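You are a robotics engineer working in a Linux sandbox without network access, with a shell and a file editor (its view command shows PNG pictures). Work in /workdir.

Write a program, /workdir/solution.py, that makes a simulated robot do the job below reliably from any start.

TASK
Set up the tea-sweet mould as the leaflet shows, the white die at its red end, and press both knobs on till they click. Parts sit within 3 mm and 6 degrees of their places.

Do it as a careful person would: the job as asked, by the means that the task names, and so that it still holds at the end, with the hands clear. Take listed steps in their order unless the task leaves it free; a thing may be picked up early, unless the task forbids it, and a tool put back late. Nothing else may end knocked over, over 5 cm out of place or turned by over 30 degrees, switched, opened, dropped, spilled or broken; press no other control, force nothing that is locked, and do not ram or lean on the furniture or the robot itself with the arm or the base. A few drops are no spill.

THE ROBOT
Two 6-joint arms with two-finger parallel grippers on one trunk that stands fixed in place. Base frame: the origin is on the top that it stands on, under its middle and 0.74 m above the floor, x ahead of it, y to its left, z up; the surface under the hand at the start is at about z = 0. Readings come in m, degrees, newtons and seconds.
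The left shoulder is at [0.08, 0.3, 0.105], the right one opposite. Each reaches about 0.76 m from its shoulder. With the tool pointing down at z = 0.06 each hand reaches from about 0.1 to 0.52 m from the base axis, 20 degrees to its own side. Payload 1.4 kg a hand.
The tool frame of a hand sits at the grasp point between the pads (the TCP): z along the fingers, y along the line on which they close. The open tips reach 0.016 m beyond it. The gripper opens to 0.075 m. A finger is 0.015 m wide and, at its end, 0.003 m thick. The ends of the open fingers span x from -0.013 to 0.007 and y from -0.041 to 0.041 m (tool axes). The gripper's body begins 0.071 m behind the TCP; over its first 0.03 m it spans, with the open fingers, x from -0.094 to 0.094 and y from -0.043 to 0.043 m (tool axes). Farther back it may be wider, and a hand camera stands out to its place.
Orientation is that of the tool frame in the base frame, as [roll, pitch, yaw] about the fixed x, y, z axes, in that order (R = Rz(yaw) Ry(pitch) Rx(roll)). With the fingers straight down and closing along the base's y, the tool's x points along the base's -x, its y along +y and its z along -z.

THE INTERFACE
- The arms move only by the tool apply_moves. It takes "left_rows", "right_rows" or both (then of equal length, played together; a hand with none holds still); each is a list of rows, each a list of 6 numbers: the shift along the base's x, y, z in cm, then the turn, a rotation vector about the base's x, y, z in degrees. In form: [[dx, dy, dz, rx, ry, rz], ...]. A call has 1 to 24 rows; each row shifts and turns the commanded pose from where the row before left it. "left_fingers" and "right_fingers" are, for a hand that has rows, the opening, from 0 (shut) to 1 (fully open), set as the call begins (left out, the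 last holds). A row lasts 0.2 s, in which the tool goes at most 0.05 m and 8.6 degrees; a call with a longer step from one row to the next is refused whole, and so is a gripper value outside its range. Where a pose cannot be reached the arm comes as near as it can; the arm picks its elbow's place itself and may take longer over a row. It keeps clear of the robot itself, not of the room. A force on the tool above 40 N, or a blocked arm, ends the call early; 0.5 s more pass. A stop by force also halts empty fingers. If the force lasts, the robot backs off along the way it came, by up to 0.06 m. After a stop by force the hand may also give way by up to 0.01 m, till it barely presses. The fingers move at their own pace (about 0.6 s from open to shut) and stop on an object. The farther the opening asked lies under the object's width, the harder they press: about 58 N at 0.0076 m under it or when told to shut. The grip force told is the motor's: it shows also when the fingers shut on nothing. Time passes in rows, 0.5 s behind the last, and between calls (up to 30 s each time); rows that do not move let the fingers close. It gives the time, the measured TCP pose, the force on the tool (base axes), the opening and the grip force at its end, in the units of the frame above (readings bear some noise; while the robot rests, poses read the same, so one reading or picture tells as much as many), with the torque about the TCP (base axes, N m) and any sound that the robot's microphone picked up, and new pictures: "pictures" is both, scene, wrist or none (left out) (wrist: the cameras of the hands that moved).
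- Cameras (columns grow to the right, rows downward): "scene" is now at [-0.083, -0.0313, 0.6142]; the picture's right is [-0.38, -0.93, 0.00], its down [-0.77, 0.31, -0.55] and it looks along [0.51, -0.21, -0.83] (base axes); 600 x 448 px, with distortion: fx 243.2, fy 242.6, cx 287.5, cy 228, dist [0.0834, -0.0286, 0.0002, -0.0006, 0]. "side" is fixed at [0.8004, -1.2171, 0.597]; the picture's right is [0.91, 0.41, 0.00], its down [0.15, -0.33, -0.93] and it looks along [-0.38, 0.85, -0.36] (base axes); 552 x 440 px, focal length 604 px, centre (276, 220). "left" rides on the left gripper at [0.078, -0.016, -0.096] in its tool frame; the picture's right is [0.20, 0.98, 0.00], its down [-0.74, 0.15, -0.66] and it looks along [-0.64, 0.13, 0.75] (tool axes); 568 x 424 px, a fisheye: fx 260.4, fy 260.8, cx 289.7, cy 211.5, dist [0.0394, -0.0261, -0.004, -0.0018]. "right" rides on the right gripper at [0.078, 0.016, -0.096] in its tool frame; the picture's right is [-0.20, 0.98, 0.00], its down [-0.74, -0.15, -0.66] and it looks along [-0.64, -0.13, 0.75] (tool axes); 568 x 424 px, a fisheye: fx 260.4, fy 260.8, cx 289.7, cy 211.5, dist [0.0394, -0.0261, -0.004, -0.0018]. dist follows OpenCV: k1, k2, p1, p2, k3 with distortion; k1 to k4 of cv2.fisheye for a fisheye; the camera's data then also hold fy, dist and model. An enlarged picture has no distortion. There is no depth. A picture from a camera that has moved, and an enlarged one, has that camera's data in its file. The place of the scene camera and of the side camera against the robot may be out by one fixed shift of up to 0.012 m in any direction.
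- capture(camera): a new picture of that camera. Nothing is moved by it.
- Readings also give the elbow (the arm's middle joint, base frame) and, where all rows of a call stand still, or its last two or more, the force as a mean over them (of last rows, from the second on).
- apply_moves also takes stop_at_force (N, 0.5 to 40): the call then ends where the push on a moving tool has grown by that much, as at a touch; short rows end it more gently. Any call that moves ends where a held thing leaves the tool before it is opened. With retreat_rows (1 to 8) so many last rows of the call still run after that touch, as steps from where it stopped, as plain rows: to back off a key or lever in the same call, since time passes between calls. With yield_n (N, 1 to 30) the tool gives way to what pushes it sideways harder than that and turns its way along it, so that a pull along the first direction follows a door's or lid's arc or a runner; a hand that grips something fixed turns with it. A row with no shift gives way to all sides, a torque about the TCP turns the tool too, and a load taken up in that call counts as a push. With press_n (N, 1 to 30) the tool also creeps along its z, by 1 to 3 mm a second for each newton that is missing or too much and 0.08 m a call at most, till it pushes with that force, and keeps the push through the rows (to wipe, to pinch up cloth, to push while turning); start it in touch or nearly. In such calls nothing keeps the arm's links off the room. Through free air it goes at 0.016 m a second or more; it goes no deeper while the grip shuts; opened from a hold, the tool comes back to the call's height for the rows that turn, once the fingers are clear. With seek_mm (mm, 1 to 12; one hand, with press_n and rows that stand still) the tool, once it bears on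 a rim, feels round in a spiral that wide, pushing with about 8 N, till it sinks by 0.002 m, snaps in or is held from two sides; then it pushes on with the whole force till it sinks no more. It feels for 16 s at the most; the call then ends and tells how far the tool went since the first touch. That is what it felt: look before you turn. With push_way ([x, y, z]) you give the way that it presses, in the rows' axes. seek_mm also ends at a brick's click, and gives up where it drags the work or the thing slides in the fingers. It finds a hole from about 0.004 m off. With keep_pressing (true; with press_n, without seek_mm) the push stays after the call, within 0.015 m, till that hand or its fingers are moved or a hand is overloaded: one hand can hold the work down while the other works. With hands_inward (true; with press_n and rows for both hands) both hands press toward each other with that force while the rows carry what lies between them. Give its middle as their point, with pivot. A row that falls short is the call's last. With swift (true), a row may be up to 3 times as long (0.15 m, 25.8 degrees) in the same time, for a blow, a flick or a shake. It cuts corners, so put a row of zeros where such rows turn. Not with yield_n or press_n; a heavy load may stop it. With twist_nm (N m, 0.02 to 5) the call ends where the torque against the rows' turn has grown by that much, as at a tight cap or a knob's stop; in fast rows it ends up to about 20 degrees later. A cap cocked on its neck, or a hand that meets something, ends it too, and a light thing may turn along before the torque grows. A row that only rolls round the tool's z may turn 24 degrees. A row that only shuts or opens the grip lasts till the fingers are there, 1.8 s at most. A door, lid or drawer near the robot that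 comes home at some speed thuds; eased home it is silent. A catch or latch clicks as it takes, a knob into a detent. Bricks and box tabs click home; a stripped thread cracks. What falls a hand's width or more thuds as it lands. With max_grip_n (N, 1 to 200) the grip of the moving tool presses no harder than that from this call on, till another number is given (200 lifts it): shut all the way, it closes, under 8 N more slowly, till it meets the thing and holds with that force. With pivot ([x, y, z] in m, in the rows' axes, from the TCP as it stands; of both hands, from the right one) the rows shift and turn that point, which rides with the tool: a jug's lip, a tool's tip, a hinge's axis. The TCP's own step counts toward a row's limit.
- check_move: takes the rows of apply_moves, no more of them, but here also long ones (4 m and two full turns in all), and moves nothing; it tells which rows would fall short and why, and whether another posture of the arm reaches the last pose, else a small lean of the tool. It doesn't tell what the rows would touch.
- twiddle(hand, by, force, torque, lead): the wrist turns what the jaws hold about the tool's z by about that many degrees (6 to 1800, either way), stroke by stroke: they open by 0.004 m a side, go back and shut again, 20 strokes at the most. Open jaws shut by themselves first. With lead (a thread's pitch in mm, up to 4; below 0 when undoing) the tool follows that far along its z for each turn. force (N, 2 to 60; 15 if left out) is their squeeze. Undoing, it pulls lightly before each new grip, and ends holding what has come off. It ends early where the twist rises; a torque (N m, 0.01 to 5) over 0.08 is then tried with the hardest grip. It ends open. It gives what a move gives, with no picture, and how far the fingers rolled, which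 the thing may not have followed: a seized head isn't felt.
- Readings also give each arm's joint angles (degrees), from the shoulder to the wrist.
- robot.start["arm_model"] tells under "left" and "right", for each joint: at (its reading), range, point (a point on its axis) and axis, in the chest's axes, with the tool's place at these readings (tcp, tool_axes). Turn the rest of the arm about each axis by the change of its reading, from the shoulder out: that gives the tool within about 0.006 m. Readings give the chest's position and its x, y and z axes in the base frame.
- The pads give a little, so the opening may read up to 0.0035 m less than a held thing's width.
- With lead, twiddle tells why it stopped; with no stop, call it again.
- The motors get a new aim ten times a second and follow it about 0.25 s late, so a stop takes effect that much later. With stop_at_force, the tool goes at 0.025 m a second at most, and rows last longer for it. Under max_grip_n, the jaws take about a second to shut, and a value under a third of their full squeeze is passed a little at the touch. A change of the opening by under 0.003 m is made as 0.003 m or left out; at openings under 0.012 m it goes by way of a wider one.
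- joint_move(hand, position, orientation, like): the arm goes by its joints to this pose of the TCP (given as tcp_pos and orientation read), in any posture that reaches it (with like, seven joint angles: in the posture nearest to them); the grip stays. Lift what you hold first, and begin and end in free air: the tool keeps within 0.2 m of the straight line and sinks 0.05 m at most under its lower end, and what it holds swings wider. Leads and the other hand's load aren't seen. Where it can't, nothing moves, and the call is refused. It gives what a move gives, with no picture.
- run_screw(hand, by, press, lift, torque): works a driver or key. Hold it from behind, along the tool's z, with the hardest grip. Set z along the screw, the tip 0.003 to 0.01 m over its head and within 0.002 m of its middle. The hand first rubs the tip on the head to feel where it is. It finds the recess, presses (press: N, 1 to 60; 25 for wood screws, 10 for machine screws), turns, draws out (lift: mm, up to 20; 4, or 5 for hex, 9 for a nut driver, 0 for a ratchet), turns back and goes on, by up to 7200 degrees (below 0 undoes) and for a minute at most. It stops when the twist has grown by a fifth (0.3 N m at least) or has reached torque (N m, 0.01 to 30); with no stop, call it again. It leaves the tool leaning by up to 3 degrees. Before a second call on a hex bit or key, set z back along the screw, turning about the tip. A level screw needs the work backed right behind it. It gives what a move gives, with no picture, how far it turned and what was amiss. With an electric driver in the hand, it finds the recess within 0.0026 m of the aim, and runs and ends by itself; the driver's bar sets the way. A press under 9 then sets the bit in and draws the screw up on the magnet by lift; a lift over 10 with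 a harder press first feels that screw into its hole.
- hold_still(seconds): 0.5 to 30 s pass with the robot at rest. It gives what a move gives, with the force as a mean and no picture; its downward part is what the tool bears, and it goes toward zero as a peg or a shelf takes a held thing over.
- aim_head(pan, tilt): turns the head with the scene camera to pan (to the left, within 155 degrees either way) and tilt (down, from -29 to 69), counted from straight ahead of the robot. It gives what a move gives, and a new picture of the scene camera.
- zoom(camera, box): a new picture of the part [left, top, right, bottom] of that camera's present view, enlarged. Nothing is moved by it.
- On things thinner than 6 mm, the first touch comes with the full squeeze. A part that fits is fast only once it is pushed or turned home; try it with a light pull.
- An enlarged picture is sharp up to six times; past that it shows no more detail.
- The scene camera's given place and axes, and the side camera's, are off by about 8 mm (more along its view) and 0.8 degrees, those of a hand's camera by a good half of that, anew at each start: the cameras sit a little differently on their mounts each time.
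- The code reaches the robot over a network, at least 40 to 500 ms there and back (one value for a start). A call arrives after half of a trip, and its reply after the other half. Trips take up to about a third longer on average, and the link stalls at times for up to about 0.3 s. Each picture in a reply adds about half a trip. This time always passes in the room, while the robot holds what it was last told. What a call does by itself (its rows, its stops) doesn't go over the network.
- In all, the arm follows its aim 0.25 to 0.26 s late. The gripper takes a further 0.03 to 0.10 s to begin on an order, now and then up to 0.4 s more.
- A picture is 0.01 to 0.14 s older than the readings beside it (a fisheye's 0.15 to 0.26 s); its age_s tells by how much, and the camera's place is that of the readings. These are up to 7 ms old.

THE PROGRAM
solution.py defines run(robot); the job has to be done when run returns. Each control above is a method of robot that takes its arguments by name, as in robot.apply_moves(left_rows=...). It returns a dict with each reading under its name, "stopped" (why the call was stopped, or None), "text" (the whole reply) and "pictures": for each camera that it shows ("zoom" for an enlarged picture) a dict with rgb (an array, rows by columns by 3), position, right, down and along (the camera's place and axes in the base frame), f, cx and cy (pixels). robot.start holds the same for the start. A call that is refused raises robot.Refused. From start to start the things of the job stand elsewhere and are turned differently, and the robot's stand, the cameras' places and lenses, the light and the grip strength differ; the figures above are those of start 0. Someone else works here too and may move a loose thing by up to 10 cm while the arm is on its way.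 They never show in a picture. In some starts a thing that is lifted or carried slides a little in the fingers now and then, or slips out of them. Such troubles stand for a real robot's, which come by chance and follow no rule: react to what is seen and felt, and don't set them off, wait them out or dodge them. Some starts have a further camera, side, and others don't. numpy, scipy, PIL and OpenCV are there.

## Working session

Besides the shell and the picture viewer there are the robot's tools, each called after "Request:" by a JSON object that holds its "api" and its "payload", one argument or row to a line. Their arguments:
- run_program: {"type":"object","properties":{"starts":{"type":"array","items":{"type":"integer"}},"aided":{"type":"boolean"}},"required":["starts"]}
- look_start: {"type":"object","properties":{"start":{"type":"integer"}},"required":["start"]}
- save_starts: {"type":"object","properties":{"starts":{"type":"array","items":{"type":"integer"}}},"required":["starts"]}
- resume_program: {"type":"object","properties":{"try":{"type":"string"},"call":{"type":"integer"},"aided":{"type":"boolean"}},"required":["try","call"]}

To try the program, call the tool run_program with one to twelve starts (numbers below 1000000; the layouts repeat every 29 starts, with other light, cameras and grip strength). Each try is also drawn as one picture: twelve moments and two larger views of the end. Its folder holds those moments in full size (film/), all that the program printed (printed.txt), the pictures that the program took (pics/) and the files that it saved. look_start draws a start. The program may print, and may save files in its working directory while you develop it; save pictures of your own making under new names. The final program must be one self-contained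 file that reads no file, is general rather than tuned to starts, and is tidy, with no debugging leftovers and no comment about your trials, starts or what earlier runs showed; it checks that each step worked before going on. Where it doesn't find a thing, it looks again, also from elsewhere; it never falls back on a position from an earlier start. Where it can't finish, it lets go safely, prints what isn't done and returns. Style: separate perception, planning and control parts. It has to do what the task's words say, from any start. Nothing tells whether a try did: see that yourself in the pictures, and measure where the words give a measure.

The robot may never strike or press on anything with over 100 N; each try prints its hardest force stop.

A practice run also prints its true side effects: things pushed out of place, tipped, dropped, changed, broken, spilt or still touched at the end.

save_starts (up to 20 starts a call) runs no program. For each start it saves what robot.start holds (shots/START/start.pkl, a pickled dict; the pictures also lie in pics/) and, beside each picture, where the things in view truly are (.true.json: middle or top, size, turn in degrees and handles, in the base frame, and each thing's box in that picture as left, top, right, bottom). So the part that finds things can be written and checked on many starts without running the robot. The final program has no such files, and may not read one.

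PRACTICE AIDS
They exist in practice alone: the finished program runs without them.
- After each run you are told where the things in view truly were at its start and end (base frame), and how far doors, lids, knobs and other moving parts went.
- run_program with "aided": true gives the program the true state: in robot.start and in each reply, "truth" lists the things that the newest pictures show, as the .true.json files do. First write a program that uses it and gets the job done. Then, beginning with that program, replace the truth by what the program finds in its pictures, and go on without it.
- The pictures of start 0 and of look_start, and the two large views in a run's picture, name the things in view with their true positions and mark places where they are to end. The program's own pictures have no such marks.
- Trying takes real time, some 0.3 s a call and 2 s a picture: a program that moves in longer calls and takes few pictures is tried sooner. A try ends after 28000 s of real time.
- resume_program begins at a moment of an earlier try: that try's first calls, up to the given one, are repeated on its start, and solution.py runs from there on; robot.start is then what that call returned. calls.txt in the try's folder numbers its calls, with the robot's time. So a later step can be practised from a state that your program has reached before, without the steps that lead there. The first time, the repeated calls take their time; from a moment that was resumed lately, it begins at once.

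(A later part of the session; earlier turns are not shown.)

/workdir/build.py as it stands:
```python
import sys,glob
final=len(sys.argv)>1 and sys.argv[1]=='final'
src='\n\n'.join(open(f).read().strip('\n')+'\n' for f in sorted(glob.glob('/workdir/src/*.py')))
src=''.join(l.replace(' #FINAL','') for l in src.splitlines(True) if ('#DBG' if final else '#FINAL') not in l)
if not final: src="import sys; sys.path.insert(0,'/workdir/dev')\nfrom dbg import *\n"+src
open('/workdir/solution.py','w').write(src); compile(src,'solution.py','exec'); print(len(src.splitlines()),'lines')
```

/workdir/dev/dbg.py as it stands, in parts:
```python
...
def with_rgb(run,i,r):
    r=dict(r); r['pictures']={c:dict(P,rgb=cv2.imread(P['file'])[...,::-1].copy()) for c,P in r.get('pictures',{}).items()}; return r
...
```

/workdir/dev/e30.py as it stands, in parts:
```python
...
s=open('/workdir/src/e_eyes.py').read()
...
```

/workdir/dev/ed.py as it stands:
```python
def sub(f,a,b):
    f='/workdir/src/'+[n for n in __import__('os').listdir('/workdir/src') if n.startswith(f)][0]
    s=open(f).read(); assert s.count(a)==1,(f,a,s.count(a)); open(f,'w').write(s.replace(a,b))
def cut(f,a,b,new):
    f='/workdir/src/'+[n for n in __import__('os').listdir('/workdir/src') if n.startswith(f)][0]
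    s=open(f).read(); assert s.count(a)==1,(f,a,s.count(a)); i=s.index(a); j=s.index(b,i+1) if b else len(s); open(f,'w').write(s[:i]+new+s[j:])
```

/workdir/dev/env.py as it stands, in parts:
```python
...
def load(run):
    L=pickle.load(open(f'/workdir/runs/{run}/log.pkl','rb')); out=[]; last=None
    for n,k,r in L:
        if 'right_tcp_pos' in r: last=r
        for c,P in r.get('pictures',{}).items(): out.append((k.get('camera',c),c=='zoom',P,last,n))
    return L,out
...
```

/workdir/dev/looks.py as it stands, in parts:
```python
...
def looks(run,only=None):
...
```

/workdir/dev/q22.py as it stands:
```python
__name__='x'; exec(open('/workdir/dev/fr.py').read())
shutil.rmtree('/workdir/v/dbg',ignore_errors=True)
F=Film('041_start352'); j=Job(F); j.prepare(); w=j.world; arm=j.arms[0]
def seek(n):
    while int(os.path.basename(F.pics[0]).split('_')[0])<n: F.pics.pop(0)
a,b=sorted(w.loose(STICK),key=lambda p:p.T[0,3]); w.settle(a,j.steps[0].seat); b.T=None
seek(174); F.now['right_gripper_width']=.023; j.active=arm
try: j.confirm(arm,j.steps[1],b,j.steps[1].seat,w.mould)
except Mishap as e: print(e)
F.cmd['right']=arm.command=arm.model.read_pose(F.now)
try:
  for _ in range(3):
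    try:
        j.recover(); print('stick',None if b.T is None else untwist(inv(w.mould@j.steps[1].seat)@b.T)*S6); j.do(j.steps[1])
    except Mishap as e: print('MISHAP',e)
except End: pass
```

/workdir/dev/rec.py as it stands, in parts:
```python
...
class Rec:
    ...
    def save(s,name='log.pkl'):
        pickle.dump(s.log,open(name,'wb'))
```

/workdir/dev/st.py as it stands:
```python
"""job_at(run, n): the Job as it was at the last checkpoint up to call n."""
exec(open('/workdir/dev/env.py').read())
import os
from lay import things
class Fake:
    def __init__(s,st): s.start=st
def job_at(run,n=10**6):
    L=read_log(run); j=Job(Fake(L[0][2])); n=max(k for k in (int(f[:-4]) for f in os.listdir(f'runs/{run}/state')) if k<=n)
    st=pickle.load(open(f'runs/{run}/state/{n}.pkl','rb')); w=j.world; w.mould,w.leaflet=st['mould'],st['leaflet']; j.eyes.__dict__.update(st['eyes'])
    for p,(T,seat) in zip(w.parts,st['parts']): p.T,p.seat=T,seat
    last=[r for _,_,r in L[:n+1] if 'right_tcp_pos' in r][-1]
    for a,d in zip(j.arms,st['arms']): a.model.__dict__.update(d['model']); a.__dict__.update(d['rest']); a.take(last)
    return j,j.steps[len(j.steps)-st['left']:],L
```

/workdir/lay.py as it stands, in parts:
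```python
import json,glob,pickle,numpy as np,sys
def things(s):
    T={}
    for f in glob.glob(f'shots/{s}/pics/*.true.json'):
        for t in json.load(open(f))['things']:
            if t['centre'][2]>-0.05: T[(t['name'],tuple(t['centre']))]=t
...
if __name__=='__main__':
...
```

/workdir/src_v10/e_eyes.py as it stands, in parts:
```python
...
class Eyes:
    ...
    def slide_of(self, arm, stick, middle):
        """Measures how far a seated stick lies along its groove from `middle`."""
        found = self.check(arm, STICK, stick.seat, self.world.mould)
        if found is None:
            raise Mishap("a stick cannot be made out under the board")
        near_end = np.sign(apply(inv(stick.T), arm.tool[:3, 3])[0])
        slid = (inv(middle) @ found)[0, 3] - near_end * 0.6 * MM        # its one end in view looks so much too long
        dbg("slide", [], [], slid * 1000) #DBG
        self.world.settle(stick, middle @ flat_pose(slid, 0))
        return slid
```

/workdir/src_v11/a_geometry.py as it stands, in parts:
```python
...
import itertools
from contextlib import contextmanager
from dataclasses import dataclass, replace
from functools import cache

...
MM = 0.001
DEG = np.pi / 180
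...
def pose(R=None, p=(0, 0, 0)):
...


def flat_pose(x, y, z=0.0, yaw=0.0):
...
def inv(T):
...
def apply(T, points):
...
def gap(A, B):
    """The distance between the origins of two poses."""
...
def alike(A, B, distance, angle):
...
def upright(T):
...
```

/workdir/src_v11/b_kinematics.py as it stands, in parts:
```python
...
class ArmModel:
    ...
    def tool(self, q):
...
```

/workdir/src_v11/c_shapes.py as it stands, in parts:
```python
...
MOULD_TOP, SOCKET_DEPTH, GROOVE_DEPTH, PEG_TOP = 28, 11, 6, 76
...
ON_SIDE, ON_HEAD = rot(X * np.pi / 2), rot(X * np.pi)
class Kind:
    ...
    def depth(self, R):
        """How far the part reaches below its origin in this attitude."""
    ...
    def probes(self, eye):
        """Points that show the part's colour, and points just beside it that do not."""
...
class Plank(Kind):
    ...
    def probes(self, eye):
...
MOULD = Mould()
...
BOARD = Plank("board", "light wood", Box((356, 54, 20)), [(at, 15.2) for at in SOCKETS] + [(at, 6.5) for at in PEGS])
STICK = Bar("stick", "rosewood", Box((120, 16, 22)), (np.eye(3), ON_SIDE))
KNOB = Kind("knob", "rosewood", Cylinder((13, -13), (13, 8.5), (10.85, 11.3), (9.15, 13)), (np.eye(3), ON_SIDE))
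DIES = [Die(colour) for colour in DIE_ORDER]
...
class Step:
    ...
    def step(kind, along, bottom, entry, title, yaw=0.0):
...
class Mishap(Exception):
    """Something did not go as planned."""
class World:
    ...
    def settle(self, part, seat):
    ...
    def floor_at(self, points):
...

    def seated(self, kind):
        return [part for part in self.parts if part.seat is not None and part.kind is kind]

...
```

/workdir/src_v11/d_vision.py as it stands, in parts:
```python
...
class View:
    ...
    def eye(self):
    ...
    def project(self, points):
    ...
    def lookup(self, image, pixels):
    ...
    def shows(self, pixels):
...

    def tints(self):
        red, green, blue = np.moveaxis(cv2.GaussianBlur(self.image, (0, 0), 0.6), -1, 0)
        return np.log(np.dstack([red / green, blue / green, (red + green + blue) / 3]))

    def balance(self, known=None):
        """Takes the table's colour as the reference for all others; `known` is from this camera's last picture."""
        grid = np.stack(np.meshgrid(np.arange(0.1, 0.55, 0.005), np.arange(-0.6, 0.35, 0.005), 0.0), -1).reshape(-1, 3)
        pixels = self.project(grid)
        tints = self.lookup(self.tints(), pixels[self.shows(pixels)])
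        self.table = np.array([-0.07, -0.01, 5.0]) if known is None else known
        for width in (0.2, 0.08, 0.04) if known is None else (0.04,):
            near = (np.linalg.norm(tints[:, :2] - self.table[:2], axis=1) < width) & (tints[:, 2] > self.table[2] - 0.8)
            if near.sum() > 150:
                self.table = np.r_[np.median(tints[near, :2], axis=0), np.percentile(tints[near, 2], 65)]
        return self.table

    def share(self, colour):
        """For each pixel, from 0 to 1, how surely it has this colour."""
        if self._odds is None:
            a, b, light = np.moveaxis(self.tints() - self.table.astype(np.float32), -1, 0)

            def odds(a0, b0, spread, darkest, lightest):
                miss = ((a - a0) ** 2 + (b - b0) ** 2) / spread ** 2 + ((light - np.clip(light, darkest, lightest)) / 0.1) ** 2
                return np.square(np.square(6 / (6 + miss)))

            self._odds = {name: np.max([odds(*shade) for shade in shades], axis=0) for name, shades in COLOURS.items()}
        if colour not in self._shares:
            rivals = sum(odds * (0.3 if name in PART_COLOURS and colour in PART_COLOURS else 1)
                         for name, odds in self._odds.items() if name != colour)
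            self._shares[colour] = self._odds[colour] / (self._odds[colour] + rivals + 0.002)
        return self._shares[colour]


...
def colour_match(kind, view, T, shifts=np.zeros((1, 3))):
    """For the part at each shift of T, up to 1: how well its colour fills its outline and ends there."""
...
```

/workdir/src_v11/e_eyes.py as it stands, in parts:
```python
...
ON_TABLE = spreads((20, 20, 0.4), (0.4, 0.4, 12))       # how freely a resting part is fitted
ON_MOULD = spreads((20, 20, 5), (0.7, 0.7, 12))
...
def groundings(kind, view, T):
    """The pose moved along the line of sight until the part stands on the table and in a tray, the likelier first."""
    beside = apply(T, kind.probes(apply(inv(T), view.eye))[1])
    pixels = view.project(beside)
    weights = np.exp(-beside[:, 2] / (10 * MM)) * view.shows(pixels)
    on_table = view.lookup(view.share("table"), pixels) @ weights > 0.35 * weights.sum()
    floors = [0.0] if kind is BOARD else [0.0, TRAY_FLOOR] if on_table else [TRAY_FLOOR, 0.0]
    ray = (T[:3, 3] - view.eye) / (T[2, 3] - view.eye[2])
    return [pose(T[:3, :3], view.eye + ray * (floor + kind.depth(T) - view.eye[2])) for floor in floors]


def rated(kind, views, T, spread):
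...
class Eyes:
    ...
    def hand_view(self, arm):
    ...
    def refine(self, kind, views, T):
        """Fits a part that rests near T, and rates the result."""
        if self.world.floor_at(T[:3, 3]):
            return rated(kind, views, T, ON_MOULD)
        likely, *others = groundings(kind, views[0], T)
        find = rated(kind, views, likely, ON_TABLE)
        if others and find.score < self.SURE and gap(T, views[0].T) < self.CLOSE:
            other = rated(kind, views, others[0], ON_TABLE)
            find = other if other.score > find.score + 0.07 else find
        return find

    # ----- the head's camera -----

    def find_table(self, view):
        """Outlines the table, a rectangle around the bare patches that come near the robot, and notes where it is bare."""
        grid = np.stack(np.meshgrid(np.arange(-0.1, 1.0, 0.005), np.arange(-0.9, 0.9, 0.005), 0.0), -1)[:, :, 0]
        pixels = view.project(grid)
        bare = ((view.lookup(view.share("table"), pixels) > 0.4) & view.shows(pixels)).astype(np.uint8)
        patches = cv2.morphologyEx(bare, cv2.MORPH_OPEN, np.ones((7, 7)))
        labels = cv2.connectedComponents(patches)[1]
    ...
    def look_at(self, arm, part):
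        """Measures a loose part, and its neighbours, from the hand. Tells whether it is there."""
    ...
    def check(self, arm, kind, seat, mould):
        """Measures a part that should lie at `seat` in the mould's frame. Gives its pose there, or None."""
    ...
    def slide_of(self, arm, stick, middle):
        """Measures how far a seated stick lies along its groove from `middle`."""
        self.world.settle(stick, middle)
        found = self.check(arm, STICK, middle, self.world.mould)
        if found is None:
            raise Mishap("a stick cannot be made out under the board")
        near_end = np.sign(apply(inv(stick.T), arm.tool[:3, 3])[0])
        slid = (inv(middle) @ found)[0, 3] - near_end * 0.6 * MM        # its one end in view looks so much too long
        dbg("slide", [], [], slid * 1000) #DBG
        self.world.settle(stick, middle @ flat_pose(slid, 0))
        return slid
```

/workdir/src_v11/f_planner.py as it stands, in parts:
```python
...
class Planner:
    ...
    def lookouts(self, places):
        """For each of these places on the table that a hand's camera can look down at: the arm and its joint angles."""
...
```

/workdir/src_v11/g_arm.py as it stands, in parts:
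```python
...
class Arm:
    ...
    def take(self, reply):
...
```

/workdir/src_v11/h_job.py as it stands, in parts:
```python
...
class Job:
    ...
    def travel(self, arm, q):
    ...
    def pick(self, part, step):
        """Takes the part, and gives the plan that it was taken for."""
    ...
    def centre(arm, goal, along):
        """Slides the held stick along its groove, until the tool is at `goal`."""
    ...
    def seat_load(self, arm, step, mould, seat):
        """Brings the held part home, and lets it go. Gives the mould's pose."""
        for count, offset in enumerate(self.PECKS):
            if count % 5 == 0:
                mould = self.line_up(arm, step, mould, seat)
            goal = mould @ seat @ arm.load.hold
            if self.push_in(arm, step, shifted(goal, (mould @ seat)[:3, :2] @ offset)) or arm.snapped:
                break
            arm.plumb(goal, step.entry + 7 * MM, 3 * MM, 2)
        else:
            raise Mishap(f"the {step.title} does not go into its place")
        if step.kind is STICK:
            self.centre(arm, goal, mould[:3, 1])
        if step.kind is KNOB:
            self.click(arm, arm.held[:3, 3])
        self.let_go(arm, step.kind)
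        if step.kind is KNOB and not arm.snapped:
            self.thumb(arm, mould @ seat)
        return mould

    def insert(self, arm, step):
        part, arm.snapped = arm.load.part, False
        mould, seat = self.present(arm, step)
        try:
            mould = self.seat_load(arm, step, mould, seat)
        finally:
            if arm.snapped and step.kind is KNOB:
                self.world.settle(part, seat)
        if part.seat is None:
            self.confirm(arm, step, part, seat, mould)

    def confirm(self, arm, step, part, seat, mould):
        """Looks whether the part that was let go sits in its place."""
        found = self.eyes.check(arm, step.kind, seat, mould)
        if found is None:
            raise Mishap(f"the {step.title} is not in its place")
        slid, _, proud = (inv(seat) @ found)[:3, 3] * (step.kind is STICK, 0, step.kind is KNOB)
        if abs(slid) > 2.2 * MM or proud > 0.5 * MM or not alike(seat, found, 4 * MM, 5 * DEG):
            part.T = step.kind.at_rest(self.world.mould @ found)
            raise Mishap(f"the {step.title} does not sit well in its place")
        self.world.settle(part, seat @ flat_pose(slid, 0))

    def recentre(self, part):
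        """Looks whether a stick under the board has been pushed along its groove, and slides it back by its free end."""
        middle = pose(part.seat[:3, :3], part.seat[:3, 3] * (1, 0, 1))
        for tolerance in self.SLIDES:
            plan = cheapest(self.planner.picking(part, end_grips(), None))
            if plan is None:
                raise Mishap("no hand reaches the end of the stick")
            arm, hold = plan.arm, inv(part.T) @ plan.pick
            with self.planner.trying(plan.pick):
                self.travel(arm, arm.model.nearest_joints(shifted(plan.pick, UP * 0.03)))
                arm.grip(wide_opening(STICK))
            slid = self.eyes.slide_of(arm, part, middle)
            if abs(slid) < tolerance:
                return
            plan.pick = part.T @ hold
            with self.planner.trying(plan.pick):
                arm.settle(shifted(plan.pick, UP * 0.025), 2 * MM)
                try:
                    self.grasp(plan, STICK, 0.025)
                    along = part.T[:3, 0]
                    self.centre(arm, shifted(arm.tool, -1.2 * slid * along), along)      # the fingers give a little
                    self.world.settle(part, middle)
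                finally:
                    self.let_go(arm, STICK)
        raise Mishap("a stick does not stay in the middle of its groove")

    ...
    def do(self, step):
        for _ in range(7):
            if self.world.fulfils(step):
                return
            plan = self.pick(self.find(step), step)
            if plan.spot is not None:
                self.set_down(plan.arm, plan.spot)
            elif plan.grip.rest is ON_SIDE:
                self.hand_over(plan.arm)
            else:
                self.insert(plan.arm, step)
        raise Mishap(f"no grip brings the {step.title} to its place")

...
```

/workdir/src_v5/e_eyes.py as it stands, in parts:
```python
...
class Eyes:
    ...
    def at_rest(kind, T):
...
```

View /workdir/v/m.png

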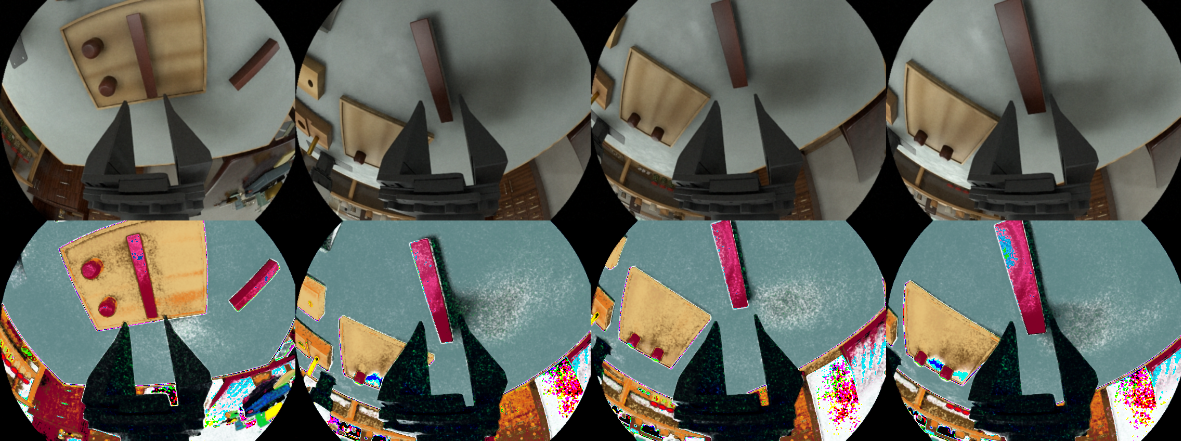

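```bash
cd /workdir; nproc; ls -d runs/03[0-9]_* runs/040_* | while read d; do [ -f $d/log.pkl ] && echo -n "${d#runs/} "; done; echo; grep -n "def probes" -A14 src/c_shapes.py; grep -h "look " runs/040_start340/dbg.txt | head -5
```

```text
2
030_start266 031_start266 032_start266 033_start261 033_start262 033_start266 033_start273 034_start266 035_start1018 035_start1019 035_start1020 035_start1022 035_start1023 035_start1024 035_start1027 035_start1033 035_start1034 035_start1036 035_start1037 035_start1041 036_start1022 039_start337 039_start342 040_start308 040_start337 040_start340 
124:    def probes(self, eye):
125-        """Points that show the part's colour, and points just beside it that do not."""
126-        points, tangents = outline(self.solid.vertices, eye, 28)
127-        outward = unit(np.cross(tangents, points - eye))
128-        return np.vstack([points - outward * 3 * MM, points[::2] * 0.4]), points + outward * 4 * MM
129-
130-
131-class Bar(Kind):
132-    """A glossy square bar. A face that is seen at a glancing angle only mirrors what lies around it."""
133-
134-    def edges(self, eye):
135-        half, corners = self.solid.half, self.solid.vertices
136-        seen = (abs(eye) - half) / np.linalg.norm(eye) > 0.2
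137-        return outline(corners[((corners * eye > 0) & seen).any(1) | ~seen.any()], eye, 90)
138-
--
183:    def probes(self, eye):
184-        x, y = self.x - 18, self.y - 6
185-        inside = [line((-x, s * y, self.top), (x, s * y, self.top), 16)[0] for s in (-1, 1)]
186-        points, tangents = outline(self.solid.vertices, eye, 48)
187-        return np.vstack(inside), points + unit(np.cross(tangents, points - eye)) * 7 * MM
188-
189-
190-class Mould(Plank):
191-    """The base. Its origin is on the table, and its red end is at -x."""
192-
193-    def __init__(self):
194-        super().__init__("mould", "mould wood", Box((380.3, 79.8, 25.2), (0, 0, MOULD_TOP - 12.6)),
195-                         [(at, 14.36) for at in SOCKETS])
196-
197-    def long_edges(self, y):
--
217:    def probes(self, eye):
218-        middle = self.FACE.mean(0) * MM
219-        rim = self.edges(eye)[0][::2] - middle
220-        return middle + np.vstack([rim * 0.92, rim[::3] * 0.5]), middle + rim * 1.08
221-
222-
223-class Mast(Kind):
224-    """The foot of the mast that bears the robot's head. It is known by the dark square block on it."""
225-
226-    solid_colour = False
227-    POLE = Hull(np.vstack([circle((x, 0, z), radius, 12)[0] / MM
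228-                           for x, z, radius in ((0, 110, 32), (0, 80, 32), (-160, 550, 20))]))
229-
230-    def __init__(self):
231-        super().__init__("mast", None, Cylinder((50, 0), (50, 80)))
[51 111s] look stick: 0.98 [ 633.76 -348.42   17.7 ] [ 1.08  0.04 -0.22] 1.0
[57 124s] look stick: 0.75 [ 634.41 -350.     18.12] [ 0.65 -1.57  0.41] 1.0
[79 173s] look stick: 0.92 [ 671.68 -311.92   18.  ] [-2.   -0.61  0.09] 1.0
[84 186s] look stick: 0.89 [ 672.46 -310.43   18.05] [0.78 1.48 0.04] 1.0
[99 226s] look stick: 0.89 [ 294.07 -524.52   11.12] [2.45 1.32 0.64] 1.0
```

```bash
cd /workdir; cat > dev/q25.py <<'EOF'
"""Table or tray? Two tests on the recorded looks."""
exec(open('/workdir/dev/st.py').read())
import re,io,contextlib
STATE['save']=False
class Still:
    def __init__(s,run,L,i): s.run,s.L,s.i=run,L,i
    def capture(s,camera): return with_rgb(s.run,s.i-1,s.L[s.i-1][2])
K={k.name:k for k in (STICK,KNOB,*DIES)}; rows=[]
for d in sorted(sum((glob.glob(f'runs/{r}_*') for r in sys.argv[1:]),[])):
    run=d[5:]
    try: j,left,L=job_at(run); txt=open(d+'/dbg.txt').read()
    except Exception as e: continue
    for n,name,sc,p,up in re.findall(r'\[(\d+) \d+s\] look ([a-z ]+): (\S+) \[([^\]]+)\] \[[^\]]+\] (\S+)',txt):
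        n=int(n)
        if name not in K or float(sc)<.7 or L[n][0]!='zoom': continue
        kind=K[name]; p=np.array(p.split(),float)*MM; arm=[a for a in j.arms if a.hand==L[n-1][1]['camera']][0]
        arm.take([r for _,_,r in L[:n+1] if 'right_tcp_pos' in r][-1]); j.eyes.robot=Still(run,L,n); v=j.eyes.hand_view(arm)
        rest=ON_SIDE if abs(float(up))<.5 else np.eye(3)
        T=max((flat_pose(*p,y*DEG)@pose(rest) for y in (range(0,180,2) if kind is STICK or rest is ON_SIDE else [0])),key=lambda T:colour_match(kind,v,T)[0])
        fl=(p[2]-kind.depth(T))*1e3
        if fl>12: continue
        beside=apply(T,kind.probes(apply(inv(T),v.eye))[1]); px=v.project(beside); wt=np.exp(-beside[:,2]/(10*MM))*v.shows(px)
        c=np.linalg.norm(v.lookup(v.tints(),px)[:,:2]-v.table[:2],axis=1)
        rows.append((fl>3.5,v.lookup(v.share('table'),px)@wt/wt.sum(),*[(c<t)@wt/wt.sum() for t in (.06,.09,.12,.16)])); r=rows[-1]
        if (r[1]>.35)==r[0] or (r[3]>.4)==r[0]: print(run,n,name,sc,round(fl,1),np.round(r[1:],2),flush=True)
r=np.array(rows,float); np.save('v/q25.npy',r); t=r[:,0]>0; print(t.sum(),(~t).sum())
for i in range(1,6): print(i,'tray pct',np.percentile(r[t,i],[50,90,97,100]),'table pct',np.percentile(r[~t,i],[0,3,10,50]))
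EOF
timeout 560 python dev/q25.py 033 035 036 039 040 029 028 027 2>&1 | tail -50
```

```text
033_start261 108 stick 0.88 0.5 [0.16 1.   1.   1.   1.  ]
033_start261 112 stick 0.85 7.4 [0.2 1.  1.  1.  1. ]
033_start261 116 stick 0.89 0.6 [0.19 1.   1.   1.   1.  ]
033_start261 119 stick 0.89 0.6 [0.17 1.   1.   1.   1.  ]
033_start261 141 stick 0.86 0.5 [0.17 1.   1.   1.   1.  ]
033_start261 145 stick 0.85 7.1 [0.17 1.   1.   1.   1.  ]
033_start261 149 stick 0.87 0.6 [0.14 1.   1.   1.   1.  ]
033_start261 153 stick 0.87 0.6 [0.14 1.   1.   1.   1.  ]
033_start273 186 stick 0.93 -0.6 [0.32 0.76 0.76 0.79 0.79]
035_start1019 107 stick 0.76 -0.5 [0.31 1.   1.   1.   1.  ]
035_start1022 77 stick 0.91 -0.1 [0.16 1.   1.   1.   1.  ]
035_start1022 82 stick 0.86 6.6 [0.17 1.   1.   1.   1.  ]
035_start1022 85 stick 0.91 -0.1 [0.14 1.   1.   1.   1.  ]
035_start1022 88 stick 0.85 6.7 [0.21 1.   1.   1.   1.  ]
035_start1022 91 stick 0.91 -0.2 [0.16 1.   1.   1.   1.  ]
035_start1022 95 stick 0.92 -0.1 [0.14 1.   1.   1.   1.  ]
035_start1023 73 stick 0.92 -0.5 [0.29 1.   1.   1.   1.  ]
035_start1023 79 stick 0.87 -0.3 [0.32 1.   1.   1.   1.  ]
035_start1033 88 stick 0.86 0.1 [0.29 0.94 1.   1.   1.  ]
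035_start1041 61 stick 0.83 -0.3 [0.08 0.29 0.47 0.94 0.94]
Traceback (most recent call last):
  File "/workdir/dev/q25.py", line 15, in <module>
    if name not in K or float(sc)<.7 or L[n][0]!='zoom': continue
                                        ~^^^
IndexError: list index out of range
```

```bash
cd /workdir; sed -i "s/if name not in K or float(sc)<.7 or L\[n\]\[0\]!='zoom'/if name not in K or n>=len(L) or float(sc)<.7 or L[n][0]!='zoom' or L[n-1][0]!='capture'/" dev/q25.py; timeout 570 python dev/q25.py 033 035 039 040 029 028 027 026 025 024 2>&1 | grep -v "1.   1.   1.   1.  \]" | tail -50
```

```text
024_start294 114 stick 0.71 -0.5 [0.2 1.  1.  1.  1. ]
024_start294 128 stick 0.87 -0.2 [0.22 0.77 0.77 0.77 0.77]
024_start294 131 stick 0.76 -0.3 [0.31 0.85 0.85 0.85 0.85]
025_start261 105 stick 0.86 7.4 [0.2 1.  1.  1.  1. ]
033_start261 112 stick 0.85 7.4 [0.2 1.  1.  1.  1. ]
033_start273 186 stick 0.93 -0.6 [0.32 0.76 0.76 0.79 0.79]
035_start1033 88 stick 0.86 0.1 [0.29 0.94 1.   1.   1.  ]
035_start1041 61 stick 0.83 -0.3 [0.08 0.29 0.47 0.94 0.94]
039_start337 60 stick 0.85 -0.1 [0.01 0.02 0.02 0.02 0.02]
039_start337 91 stick 0.88 -0.3 [0.26 0.88 1.   1.   1.  ]
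039_start337 96 stick 0.74 0.1 [0.26 0.9  1.   1.   1.  ]
040_start308 83 stick 0.83 0.5 [0.24 0.69 1.   1.   1.  ]
040_start308 89 stick 0.7 -0.4 [0.24 0.57 0.98 1.   1.  ]
040_start337 83 stick 0.9 0.2 [0.3 1.  1.  1.  1. ]
040_start337 89 stick 0.75 -0.4 [0.27 0.91 0.97 1.   1.  ]
303 275
1 tray pct [0.   0.02 0.04 0.21] table pct [0.01 0.16 0.31 0.77]
2 tray pct [0.   0.03 0.06 1.  ] table pct [0.02 0.63 0.94 1.  ]
3 tray pct [0.   0.04 0.07 1.  ] table pct [0.02 0.78 1.   1.  ]
4 tray pct [0.   0.04 0.07 1.  ] table pct [0.02 0.85 1.   1.  ]
5 tray pct [0.   0.04 0.07 1.  ] table pct [0.02 0.85 1.   1.  ]
```

```bash
cd /workdir; cat > /tmp/e.py <<'EOF'
from ed import *
sub('a_','from functools import cache','from functools import cache, cached_property')
sub('d_','''    def tints(self):''','''    @cached_property
    def tints(self):''')
sub('d_','self.lookup(self.tints(), pixels[self.shows(pixels)])','self.lookup(self.tints, pixels[self.shows(pixels)])')
sub('d_','np.moveaxis(self.tints() - self.table','np.moveaxis(self.tints - self.table')
sub('d_','''    def share(self, colour):''','''    def has_table_hue(self, pixels):
        """Whether these pixels may show the table, however deep in shadow."""
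        return np.linalg.norm((self.lookup(self.tints, pixels) - self.table)[:, :2], axis=1) < 0.1

    def share(self, colour):''')
sub('e_','on_table = view.lookup(view.share("table"), pixels) @ weights > 0.35 * weights.sum()','on_table = view.has_table_hue(pixels) @ weights > 0.35 * weights.sum()')
cut('e_','        if self.world.floor_at(T[:3, 3]):\n','    # ----- the head','''        if self.world.floor_at(T[:3, 3]):
            finds = [rated(kind, views, T, ON_MOULD)]
        else:
            likely, *others = groundings(kind, views[0], T)
            finds = [rated(kind, views, likely, ON_TABLE)]
            if finds[0].score < self.SURE and gap(T, views[0].T) < self.CLOSE:
                finds += [rated(kind, views, other, ON_TABLE) for other in others]
        for find in finds:
            find.score -= 0.25 * self.world.cuts_mould(kind, find.T)
        return max(finds, key=lambda find: find.score + 0.1 * (find is finds[0]))

''')
sub('c_','''    def seated(self, kind):''','''    def cuts_mould(self, kind, T):
        """Whether a part at T would reach well deeper into the mould than its sockets go."""
        x, y, z = apply(inv(self.mould) @ T, kind.skin).T / MM
        return ((abs(x) < MOULD.x - 8) & (abs(y) < MOULD.y - 8) & (z < MOULD_TOP - SOCKET_DEPTH - 6)).any()

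    def seated(self, kind):''')
cut('h_','        slid, _, proud = (inv(seat) @ found)','    def recentre(self','''        slid, _, proud = (inv(seat) @ found)[:3, 3] * (step.kind is STICK, 0, step.kind is KNOB)
        seat = seat @ flat_pose(np.clip(slid, -12 * MM, 12 * MM), 0)
        if proud > 0.5 * MM or not alike(seat, found, 4 * MM, 5 * DEG):
            part.T = step.kind.at_rest(self.world.mould @ found)
            raise Mishap(f"the {step.title} does not sit well in its place")
        self.world.settle(part, seat)
        if abs(slid) > self.SLIDES[-1]:
            self.recentre(part)

''')
sub('h_','"""Looks whether a stick under the board has been pushed along its groove, and slides it back by its free end."""','"""Looks whether a stick lies off the middle of its groove, and slides it back by one end."""')
cut('e_','        self.world.settle(stick, middle)\n        found','        dbg("slide"','''        found = self.check(arm, STICK, stick.seat, self.world.mould)
        if found is None:
            raise Mishap("a stick cannot be made out in its groove")
        slid = (inv(middle) @ found)[0, 3]
        if self.world.seated(BOARD):        # the stick's one end in view looks a little too long
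            slid -= np.sign(apply(inv(stick.T), arm.tool[:3, 3])[0]) * 0.6 * MM
''')
EOF
cd dev; PYTHONPATH=. python /tmp/e.py; cd ..; sed -i 's/v\.tints()/v.tints/' dev/q2[45].py; python build.py; sed -n '/def slide_of/,$p' src/e_eyes.py; for q in q22 q23; do timeout 280 python dev/$q.py > v/fr.txt 2>&1; grep -v "settle:\|calibration:\|rated" v/fr.txt | cut -c1-200 | tail -n +19 | head -40; done
```

```text
2457 lines
    def slide_of(self, arm, stick, middle):
        """Measures how far a seated stick lies along its groove from `middle`."""
        found = self.check(arm, STICK, stick.seat, self.world.mould)
        if found is None:
            raise Mishap("a stick cannot be made out in its groove")
        slid = (inv(middle) @ found)[0, 3]
        if self.world.seated(BOARD):        # the stick's one end in view looks a little too long
            slid -= np.sign(apply(inv(stick.T), arm.tool[:3, 3])[0]) * 0.6 * MM
        dbg("slide", [], [], slid * 1000) #DBG
        self.world.settle(stick, middle @ flat_pose(slid, 0))
        return slid
diverged right /workdir/runs/041_start352/pics/178_scene.png
Traceback (most recent call last):
  File "/workdir/dev/q22.py", line 8, in <module>
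    try: j.confirm(arm,j.steps[1],b,j.steps[1].seat,w.mould)
         ~~~~~~~~~^^^^^^^^^^^^^^^^^^^^^^^^^^^^^^^^^^^^^^^^^^
  File "/workdir/src/h_job.py", line 359, in confirm
    self.recentre(part)
    ~~~~~~~~~~~~~^^^^^^
  File "/workdir/src/h_job.py", line 372, in recentre
    slid = self.eyes.slide_of(arm, part, middle)
  File "/workdir/src/e_eyes.py", line 464, in slide_of
    found = self.check(arm, STICK, stick.seat, self.world.mould)
  File "/workdir/src/e_eyes.py", line 439, in check
    views = self.hand_views(arm, apply(mould @ seat, kind.solid.vertices * 1.6))
  File "/workdir/src/e_eyes.py", line 157, in hand_views
    view = self.hand_view(arm)
  File "<string>", line 48, in hv
  File "/workdir/src/e_eyes.py", line 153, in hand_view
    return self.picture(arm.hand, arm.model.camera(arm.q), self.hand_bodies(arm))
           ~~~~~~~~~~~~^^^^^^^^^^^^^^^^^^^^^^^^^^^^^^^^^^^^^^^^^^^^^^^^^^^^^^^^^^
  File "/workdir/src/e_eyes.py", line 133, in picture
    picture = self.robot.capture(camera=camera)["pictures"][camera]
              ~~~~~~~~~~~~~~~~~~^^^^^^^^^^^^^^^
  File "<string>", line 16, in capture
  File "<string>", line 14, in pic
dbg.End
[114 0s] mast: 60 60 0.8 [-5.24 -0.63  0.13]
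[120 0s] finds stick: [(0.82, 490.0, -492.0, 8.0, 0)]
[120 0s] survey:
   (plan differs by [-191. -246.  -69.    1.   -1.  -54.] )
[124 0s] look stick: 0.88 [ 490.07 -490.83    8.88] [-0.19  1.23  0.97] -0.0
   (plan differs by [-196. -247. -109.   -0.   -1.  -55.] )
[130 0s] look stick: 0.92 [ 489.6  -491.28    8.84] [-0.47 -0.45 -0.04] -0.0
   (plan differs by [-193. -247. -115.   -0.   -1.  -55.] )
[134 0s] look stick: 0.95 [ 489.42 -492.49    9.32] [-0.18 -1.21  0.47] -0.01
   (plan differs by [-197. -249. -109.    0.   -1.  -54.] )
[140 0s] look stick: 0.92 [ 489.73 -491.79    8.9 ] [ 0.31  0.69 -0.41] -0.01
   (plan differs by [-193. -247. -115.   -0.   -1.  -54.] )
[144 0s] look stick: 0.93 [ 489.51 -492.31    9.02] [-0.22 -0.51  0.12] -0.01
   (plan differs by [-197. -249. -109.    1.   -1.  -55.] )
[150 0s] look stick: 0.93 [ 489.23 -492.08    9.17] [-0.29  0.23  0.15] -0.01
   (plan differs by [-192. -247. -115.    0.   -1.  -55.] )
[154 0s] look stick: 0.94 [ 489.07 -492.68    9.25] [-0.15 -0.61  0.08] -0.01
```

```bash
cd /workdir; sed -i 's/^try: j.confirm(arm.*$/try: b.T=STICK.at_rest(w.mould@j.eyes.check(arm,STICK,j.steps[1].seat,w.mould))/' dev/q22.py; cat >> dev/q22.py <<'EOF'
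for n in (205,208,222,225,239,242,256,259):
    b.T=w.mould@j.steps[1].seat@flat_pose(-2.4*MM,0); seek(n); F.now['right_gripper_width']=.038 if n in(205,222,239,256) else .038; j.eyes.look_at(arm,b)
EOF
timeout 280 python dev/q22.py > v/fr.txt 2>&1; grep -v "settle:\|calibration:\|rated\|differs" v/fr.txt | cut -c1-200 | tail -n +19 | head -40
```

```text
[179 0s] leaflet: [0.82]
[179 0s] mast: 55 60 0.73 [ 0.38 -2.72 -0.04]
[185 0s] survey:
stick [-3.45  0.27 -0.83  0.    0.   -0.12]
[185 0s] plan stick: right 3.78 [ -1.74  19.01 100.04  49.26  75.28 -42.24] tilt 20.0 0.0 [-48.42   0.    15.93] False None
[188 0s] track stick: 0.7 [(0.71, 2), (0.12, 34)]
[189 0s] look stick: 0.79 [ 472.23 -258.92   26.31] [ 6.7   5.94 -5.86] 1.0
[193 0s] look stick: 0.59 [ 510.86 -279.69    5.9 ] [ 38.63 -20.77 -20.41] 1.0
MISHAP no hand can take the stick
[197 0s] mould again: 582 630 [ 0.02 -1.21 -0.01 -0.17 -0.03 -0.03]
[197 0s] leaflet: [0.82]
[197 0s] mast: 56 60 0.75 [ 0.39 -2.74 -0.04]
[203 0s] finds stick: [(0.73, 461.0, -263.0, 38.0, 1), (0.31, 459.0, -303.0, 11.0, 1)]
[203 0s] survey:
stick [-5.38  5.09  4.8   0.    0.    0.51]
[203 0s] plan stick: right 3.29 [ -1.51  17.83 100.29  50.29  75.18 -42.64] tilt 20.0 0.0 [-48.42   0.    15.93] False None
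[206 0s] look stick: 0.77 [ 473.38 -257.87   25.32] [ 12.62   4.91 -12.48] 1.0
[208 0s] track stick: 0.51 [(0.76, 14), (0.33, 43)]
[209 0s] look stick: 0.75 [ 469.86 -266.26   31.01] [-3.53 -8.4   5.69] 1.0
[209 0s] plan stick: right 4.0 [ -2.01  20.14  98.74  49.63  75.06 -43.14] tilt 20.0 0.0 [-48.42   0.    15.93] False None
diverged right /workdir/runs/041_start352/pics/213_scene.png
diverged right /workdir/runs/041_start352/pics/214_zoom.png
Traceback (most recent call last):
  File "/workdir/dev/q22.py", line 18, in <module>
    b.T=w.mould@j.steps[1].seat@flat_pose(-2.4*MM,0); seek(n); F.now['right_gripper_width']=.038 if n in(205,222,239,256) else .038; j.eyes.look_at(arm,b)
                                                                                                                                     ~~~~~~~~~~~~~~^^^^^^^
  File "/workdir/src/e_eyes.py", line 333, in look_at
    view, hand, kind = self.hand_view(arm), self.hand_bodies(arm), part.kind
                       ~~~~~~~~~~~~~~^^^^^
  File "<string>", line 48, in hv
  File "/workdir/src/e_eyes.py", line 153, in hand_view
    return self.picture(arm.hand, arm.model.camera(arm.q), self.hand_bodies(arm))
           ~~~~~~~~~~~~^^^^^^^^^^^^^^^^^^^^^^^^^^^^^^^^^^^^^^^^^^^^^^^^^^^^^^^^^^
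  File "/workdir/src/e_eyes.py", line 133, in picture
    picture = self.robot.capture(camera=camera)["pictures"][camera]
              ~~~~~~~~~~~~~~~~~~^^^^^^^^^^^^^^^
  File "<string>", line 16, in capture
  File "<string>", line 14, in pic
dbg.End
```

```bash
cd /workdir; cat > /tmp/e.py <<'EOF'
from ed import *
sub('a_','from contextlib import contextmanager','from contextlib import contextmanager, suppress')
sub('h_','''    def recentre(self, part):''','''    def sits_home(self, part, step):
        """Looks whether a stick or the board that is found at its seat has dropped into it."""
        home = self.world.mould @ step.seat
        if not step.kind.round and upright(part.T) and gap(part.T, home) < 25 * MM:
            for arm, q in self.planner.lookouts([home[:3, 3] * (1, 1, 0)]):
                self.travel(arm, q)
                with suppress(Mishap):
                    self.confirm(arm, step, part, step.seat, self.world.mould)
        return part.seat is not None

    def recentre(self, part):''')
sub('h_','''            plan = self.pick(self.find(step), step)
''','''            part = self.find(step)
            if self.sits_home(part, step):
                return
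            plan = self.pick(part, step)
''')
sub('h_','''        if part.seat is None:
            self.confirm(''','''        dbg_forget(part) #DBG
        if part.seat is None:
            self.confirm(''')
sub('h_','''            self.centre(arm, goal, mould[:3, 1])
''','''            self.centre(arm, goal, mould[:3, 1])
            dbg_offcentre(self, arm, goal, mould) #DBG
''')
EOF
cd dev; PYTHONPATH=. python /tmp/e.py; cat >> dbg.py <<'EOF'
FORGOT=set()
def _names(): f='/workdir/dev/drop.txt'; return open(f).read().split() if os.path.exists(f) else []
def dbg_forget(part):
    key='forget-'+part.kind.name.split()[0]
    if key in _names() and key not in FORGOT and part.seat is None: FORGOT.add(key); raise sys._getframe(1).f_globals['Mishap']('practice '+key)
def dbg_offcentre(job,arm,goal,mould):
    if 'offcentre' in _names() and job.world.seated(arm.load.part.kind):
        job.centre(arm,sys._getframe(1).f_globals['shifted'](goal,mould[:3,1]*.0042),mould[:3,1])
EOF
cd ..; echo "forget-stick forget-board forget-yellow offcentre" > dev/drop.txt; python build.py
```

```text
2472 lines
```

Request:
{"api": "run_program", "payload": {
  "starts": [352,350,340],
  "aided": true
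}}

```text
start 352: the program ran to its end; ended at 1101 s after 501 calls; force stops 0; side effects: none; picture: runs/043_start352/film.png
truly, at the start (base frame, m): sweet mould base middle [0.369, -0.166, 0.038], turned -45.0 degrees; rest stick middle [0.814, -0.297, 0.011], turned -153.0 degrees; rest stick middle [0.629, -0.346, 0.018], turned 45.0 degrees; white flower die middle [0.203, 0.034, 0.027], turned -44.0 degrees; yellow flower die middle [0.114, 0.033, 0.027], turned -44.0 degrees; green flower die middle [0.312, 0.098, 0.02], turned -143.0 degrees; pink flower die middle [0.16, -0.011, 0.027], turned -44.0 degrees; blue flower die middle [0.237, 0.102, 0.027], turned -11.0 degrees; black flower die middle [0.157, 0.078, 0.027], turned -44.0 degrees; six-hole board middle [0.479, -0.086, 0.01], turned -41.0 degrees; wooden knob middle [0.43, -0.376, 0.013], turned -143.0 degrees; wooden knob middle [0.539, -0.363, 0.02], turned -19.0 degrees; fittings tray middle [0.622, -0.354, 0.006], turned -45.0 degrees; tea-sweet mould leaflet middle [0.588, 0.066, 0.133], turned -46.0 degrees; die tray middle [0.18, 0.056, 0.006], turned -44.0 degrees
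truly, at the end (base frame, m): sweet mould base middle [0.369, -0.166, 0.038], turned -45.0 degrees; rest stick middle [0.465, -0.261, 0.033], turned -45.0 degrees; rest stick middle [0.275, -0.07, 0.033], turned 135.0 degrees; white flower die middle [0.296, -0.091, 0.036], turned -14.0 degrees; yellow flower die middle [0.325, -0.121, 0.036], turned -90.0 degrees; green flower die middle [0.355, -0.151, 0.036], turned -144.0 degrees; pink flower die middle [0.384, -0.18, 0.036], turned -119.0 degrees; blue flower die middle [0.414, -0.21, 0.036], turned -87.0 degrees; black flower die middle [0.444, -0.24, 0.036], turned -149.0 degrees; six-hole board middle [0.37, -0.166, 0.054], turned -45.0 degrees; wooden knob middle [0.257, -0.052, 0.078], turned -83.0 degrees; wooden knob middle [0.482, -0.279, 0.078], turned -6.0 degrees
Trouble: practice forget-stick
Trouble: practice forget-yellow
Trouble: practice forget-board
TRUTH stick 0.7, stick 1.6, six-hole 1.0, knob 1.5, knob 0.5, white 1.5, yellow 0.7, green 0.9, pink 0.9, blue 0.7, black 0.8
The mould is set up.

start 350: the program ran to its end; ended at 1094 s after 524 calls; force stops 0; side effects: none; picture: runs/043_start350/film.png
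truly, at the start (base frame, m): sweet mould base middle [0.271, -0.15, 0.038], turned -94.0 degrees; rest stick middle [0.502, -0.469, 0.011], turned 136.0 degrees; rest stick middle [0.314, -0.449, 0.018], turned 4.0 degrees; white flower die middle [0.329, 0.136, 0.027], turned -86.0 degrees; yellow flower die middle [0.263, 0.195, 0.027], turned -86.0 degrees; green flower die middle [0.445, 0.07, 0.02], turned -103.0 degrees; pink flower die middle [0.267, 0.131, 0.027], turned -86.0 degrees; blue flower die middle [0.481, 0.151, 0.02], turned 172.0 degrees; black flower die middle [0.324, 0.2, 0.027], turned -86.0 degrees; six-hole board middle [0.406, -0.147, 0.01], turned -90.0 degrees; wooden knob middle [0.248, -0.421, 0.02], turned -86.0 degrees; wooden knob middle [0.252, -0.485, 0.02], turned -86.0 degrees; fittings tray middle [0.304, -0.45, 0.006], turned -86.0 degrees; die tray middle [0.327, 0.168, 0.006], turned -86.0 degrees
truly, at the end (base frame, m): sweet mould base middle [0.271, -0.15, 0.038], turned -94.0 degrees; rest stick middle [0.26, -0.285, 0.033], turned -95.0 degrees; rest stick middle [0.28, -0.015, 0.033], turned 86.0 degrees; white flower die middle [0.278, -0.045, 0.036], turned -151.0 degrees; yellow flower die middle [0.276, -0.087, 0.036], turned -155.0 degrees; green flower die middle [0.273, -0.129, 0.036], turned 150.0 degrees; pink flower die middle [0.269, -0.171, 0.036], turned -76.0 degrees; blue flower die middle [0.266, -0.213, 0.036], turned 152.0 degrees; black flower die middle [0.263, -0.255, 0.036], turned -76.0 degrees; six-hole board middle [0.271, -0.151, 0.054], turned -94.0 degrees; wooden knob middle [0.283, 0.009, 0.078], turned 29.0 degrees; wooden knob middle [0.258, -0.31, 0.078], turned -46.0 degrees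; fittings tray middle [0.304, -0.45, 0.006], turned -86.0 degrees; die tray middle [0.327, 0.168, 0.006], turned -86.0 degrees
Trouble: practice forget-stick
Trouble: practice forget-yellow
Trouble: the left arm was stopped: stopped in row 6 (left hand): the held thing left the tool; the commanded pose is now the measured one
Trouble: practice forget-board
TRUTH stick 1.6, stick 0.5, six-hole 1.0, knob 1.2, knob 1.9, white 0.4, yellow 0.6, green 0.5, pink 0.5, blue 0.6, black 0.7
The mould is set up.

start 340: the program ran to its end; ended at 1097 s after 490 calls; force stops 0; side effects: none; picture: runs/043_start340/film.png
truly, at the start (base frame, m): sweet mould base middle [0.387, -0.165, 0.038], turned -45.0 degrees; rest stick middle [0.668, -0.308, 0.018], turned 45.0 degrees; rest stick middle [0.629, -0.346, 0.018], turned 45.0 degrees; white flower die middle [0.208, 0.037, 0.027], turned -37.0 degrees; yellow flower die middle [0.119, 0.026, 0.027], turned -37.0 degrees; green flower die middle [0.344, 0.209, 0.02], turned 139.0 degrees; pink flower die middle [0.171, -0.012, 0.027], turned -37.0 degrees; blue flower die middle [0.221, 0.21, 0.02], turned -159.0 degrees; black flower die middle [0.157, 0.076, 0.027], turned -37.0 degrees; six-hole board middle [0.465, -0.1, 0.01], turned -48.0 degrees; wooden knob middle [0.367, -0.403, 0.013], turned -23.0 degrees; wooden knob middle [0.606, -0.415, 0.02], turned -45.0 degrees; fittings tray middle [0.622, -0.354, 0.006], turned -45.0 degrees; tea-sweet mould leaflet middle [0.593, 0.051, 0.133], turned -46.0 degrees; die tray middle [0.182, 0.057, 0.006], turned -37.0 degrees
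truly, at the end (base frame, m): sweet mould base middle [0.387, -0.165, 0.038], turned -45.0 degrees; rest stick middle [0.484, -0.259, 0.033], turned 136.0 degrees; rest stick middle [0.292, -0.069, 0.033], turned 135.0 degrees; white flower die middle [0.313, -0.091, 0.036], turned -116.0 degrees; yellow flower die middle [0.343, -0.121, 0.036], turned -67.0 degrees; green flower die middle [0.372, -0.15, 0.036], turned 108.0 degrees; pink flower die middle [0.403, -0.18, 0.036], turned -97.0 degrees; blue flower die middle [0.433, -0.209, 0.036], turned 95.0 degrees; black flower die middle [0.462, -0.239, 0.036], turned -142.0 degrees; six-hole board middle [0.387, -0.166, 0.054], turned -45.0 degrees; wooden knob middle [0.274, -0.053, 0.078], turned 37.0 degrees; wooden knob middle [0.501, -0.278, 0.078], turned -28.0 degrees
Trouble: practice forget-stick
Trouble: practice forget-yellow
Trouble: practice forget-board
TRUTH stick 2.1, stick 0.7, six-hole 1.0, knob 1.2, knob 1.0, white 0.3, yellow 0.8, green 0.2, pink 1.2, blue 1.6, black 0.8
The mould is set up.
```

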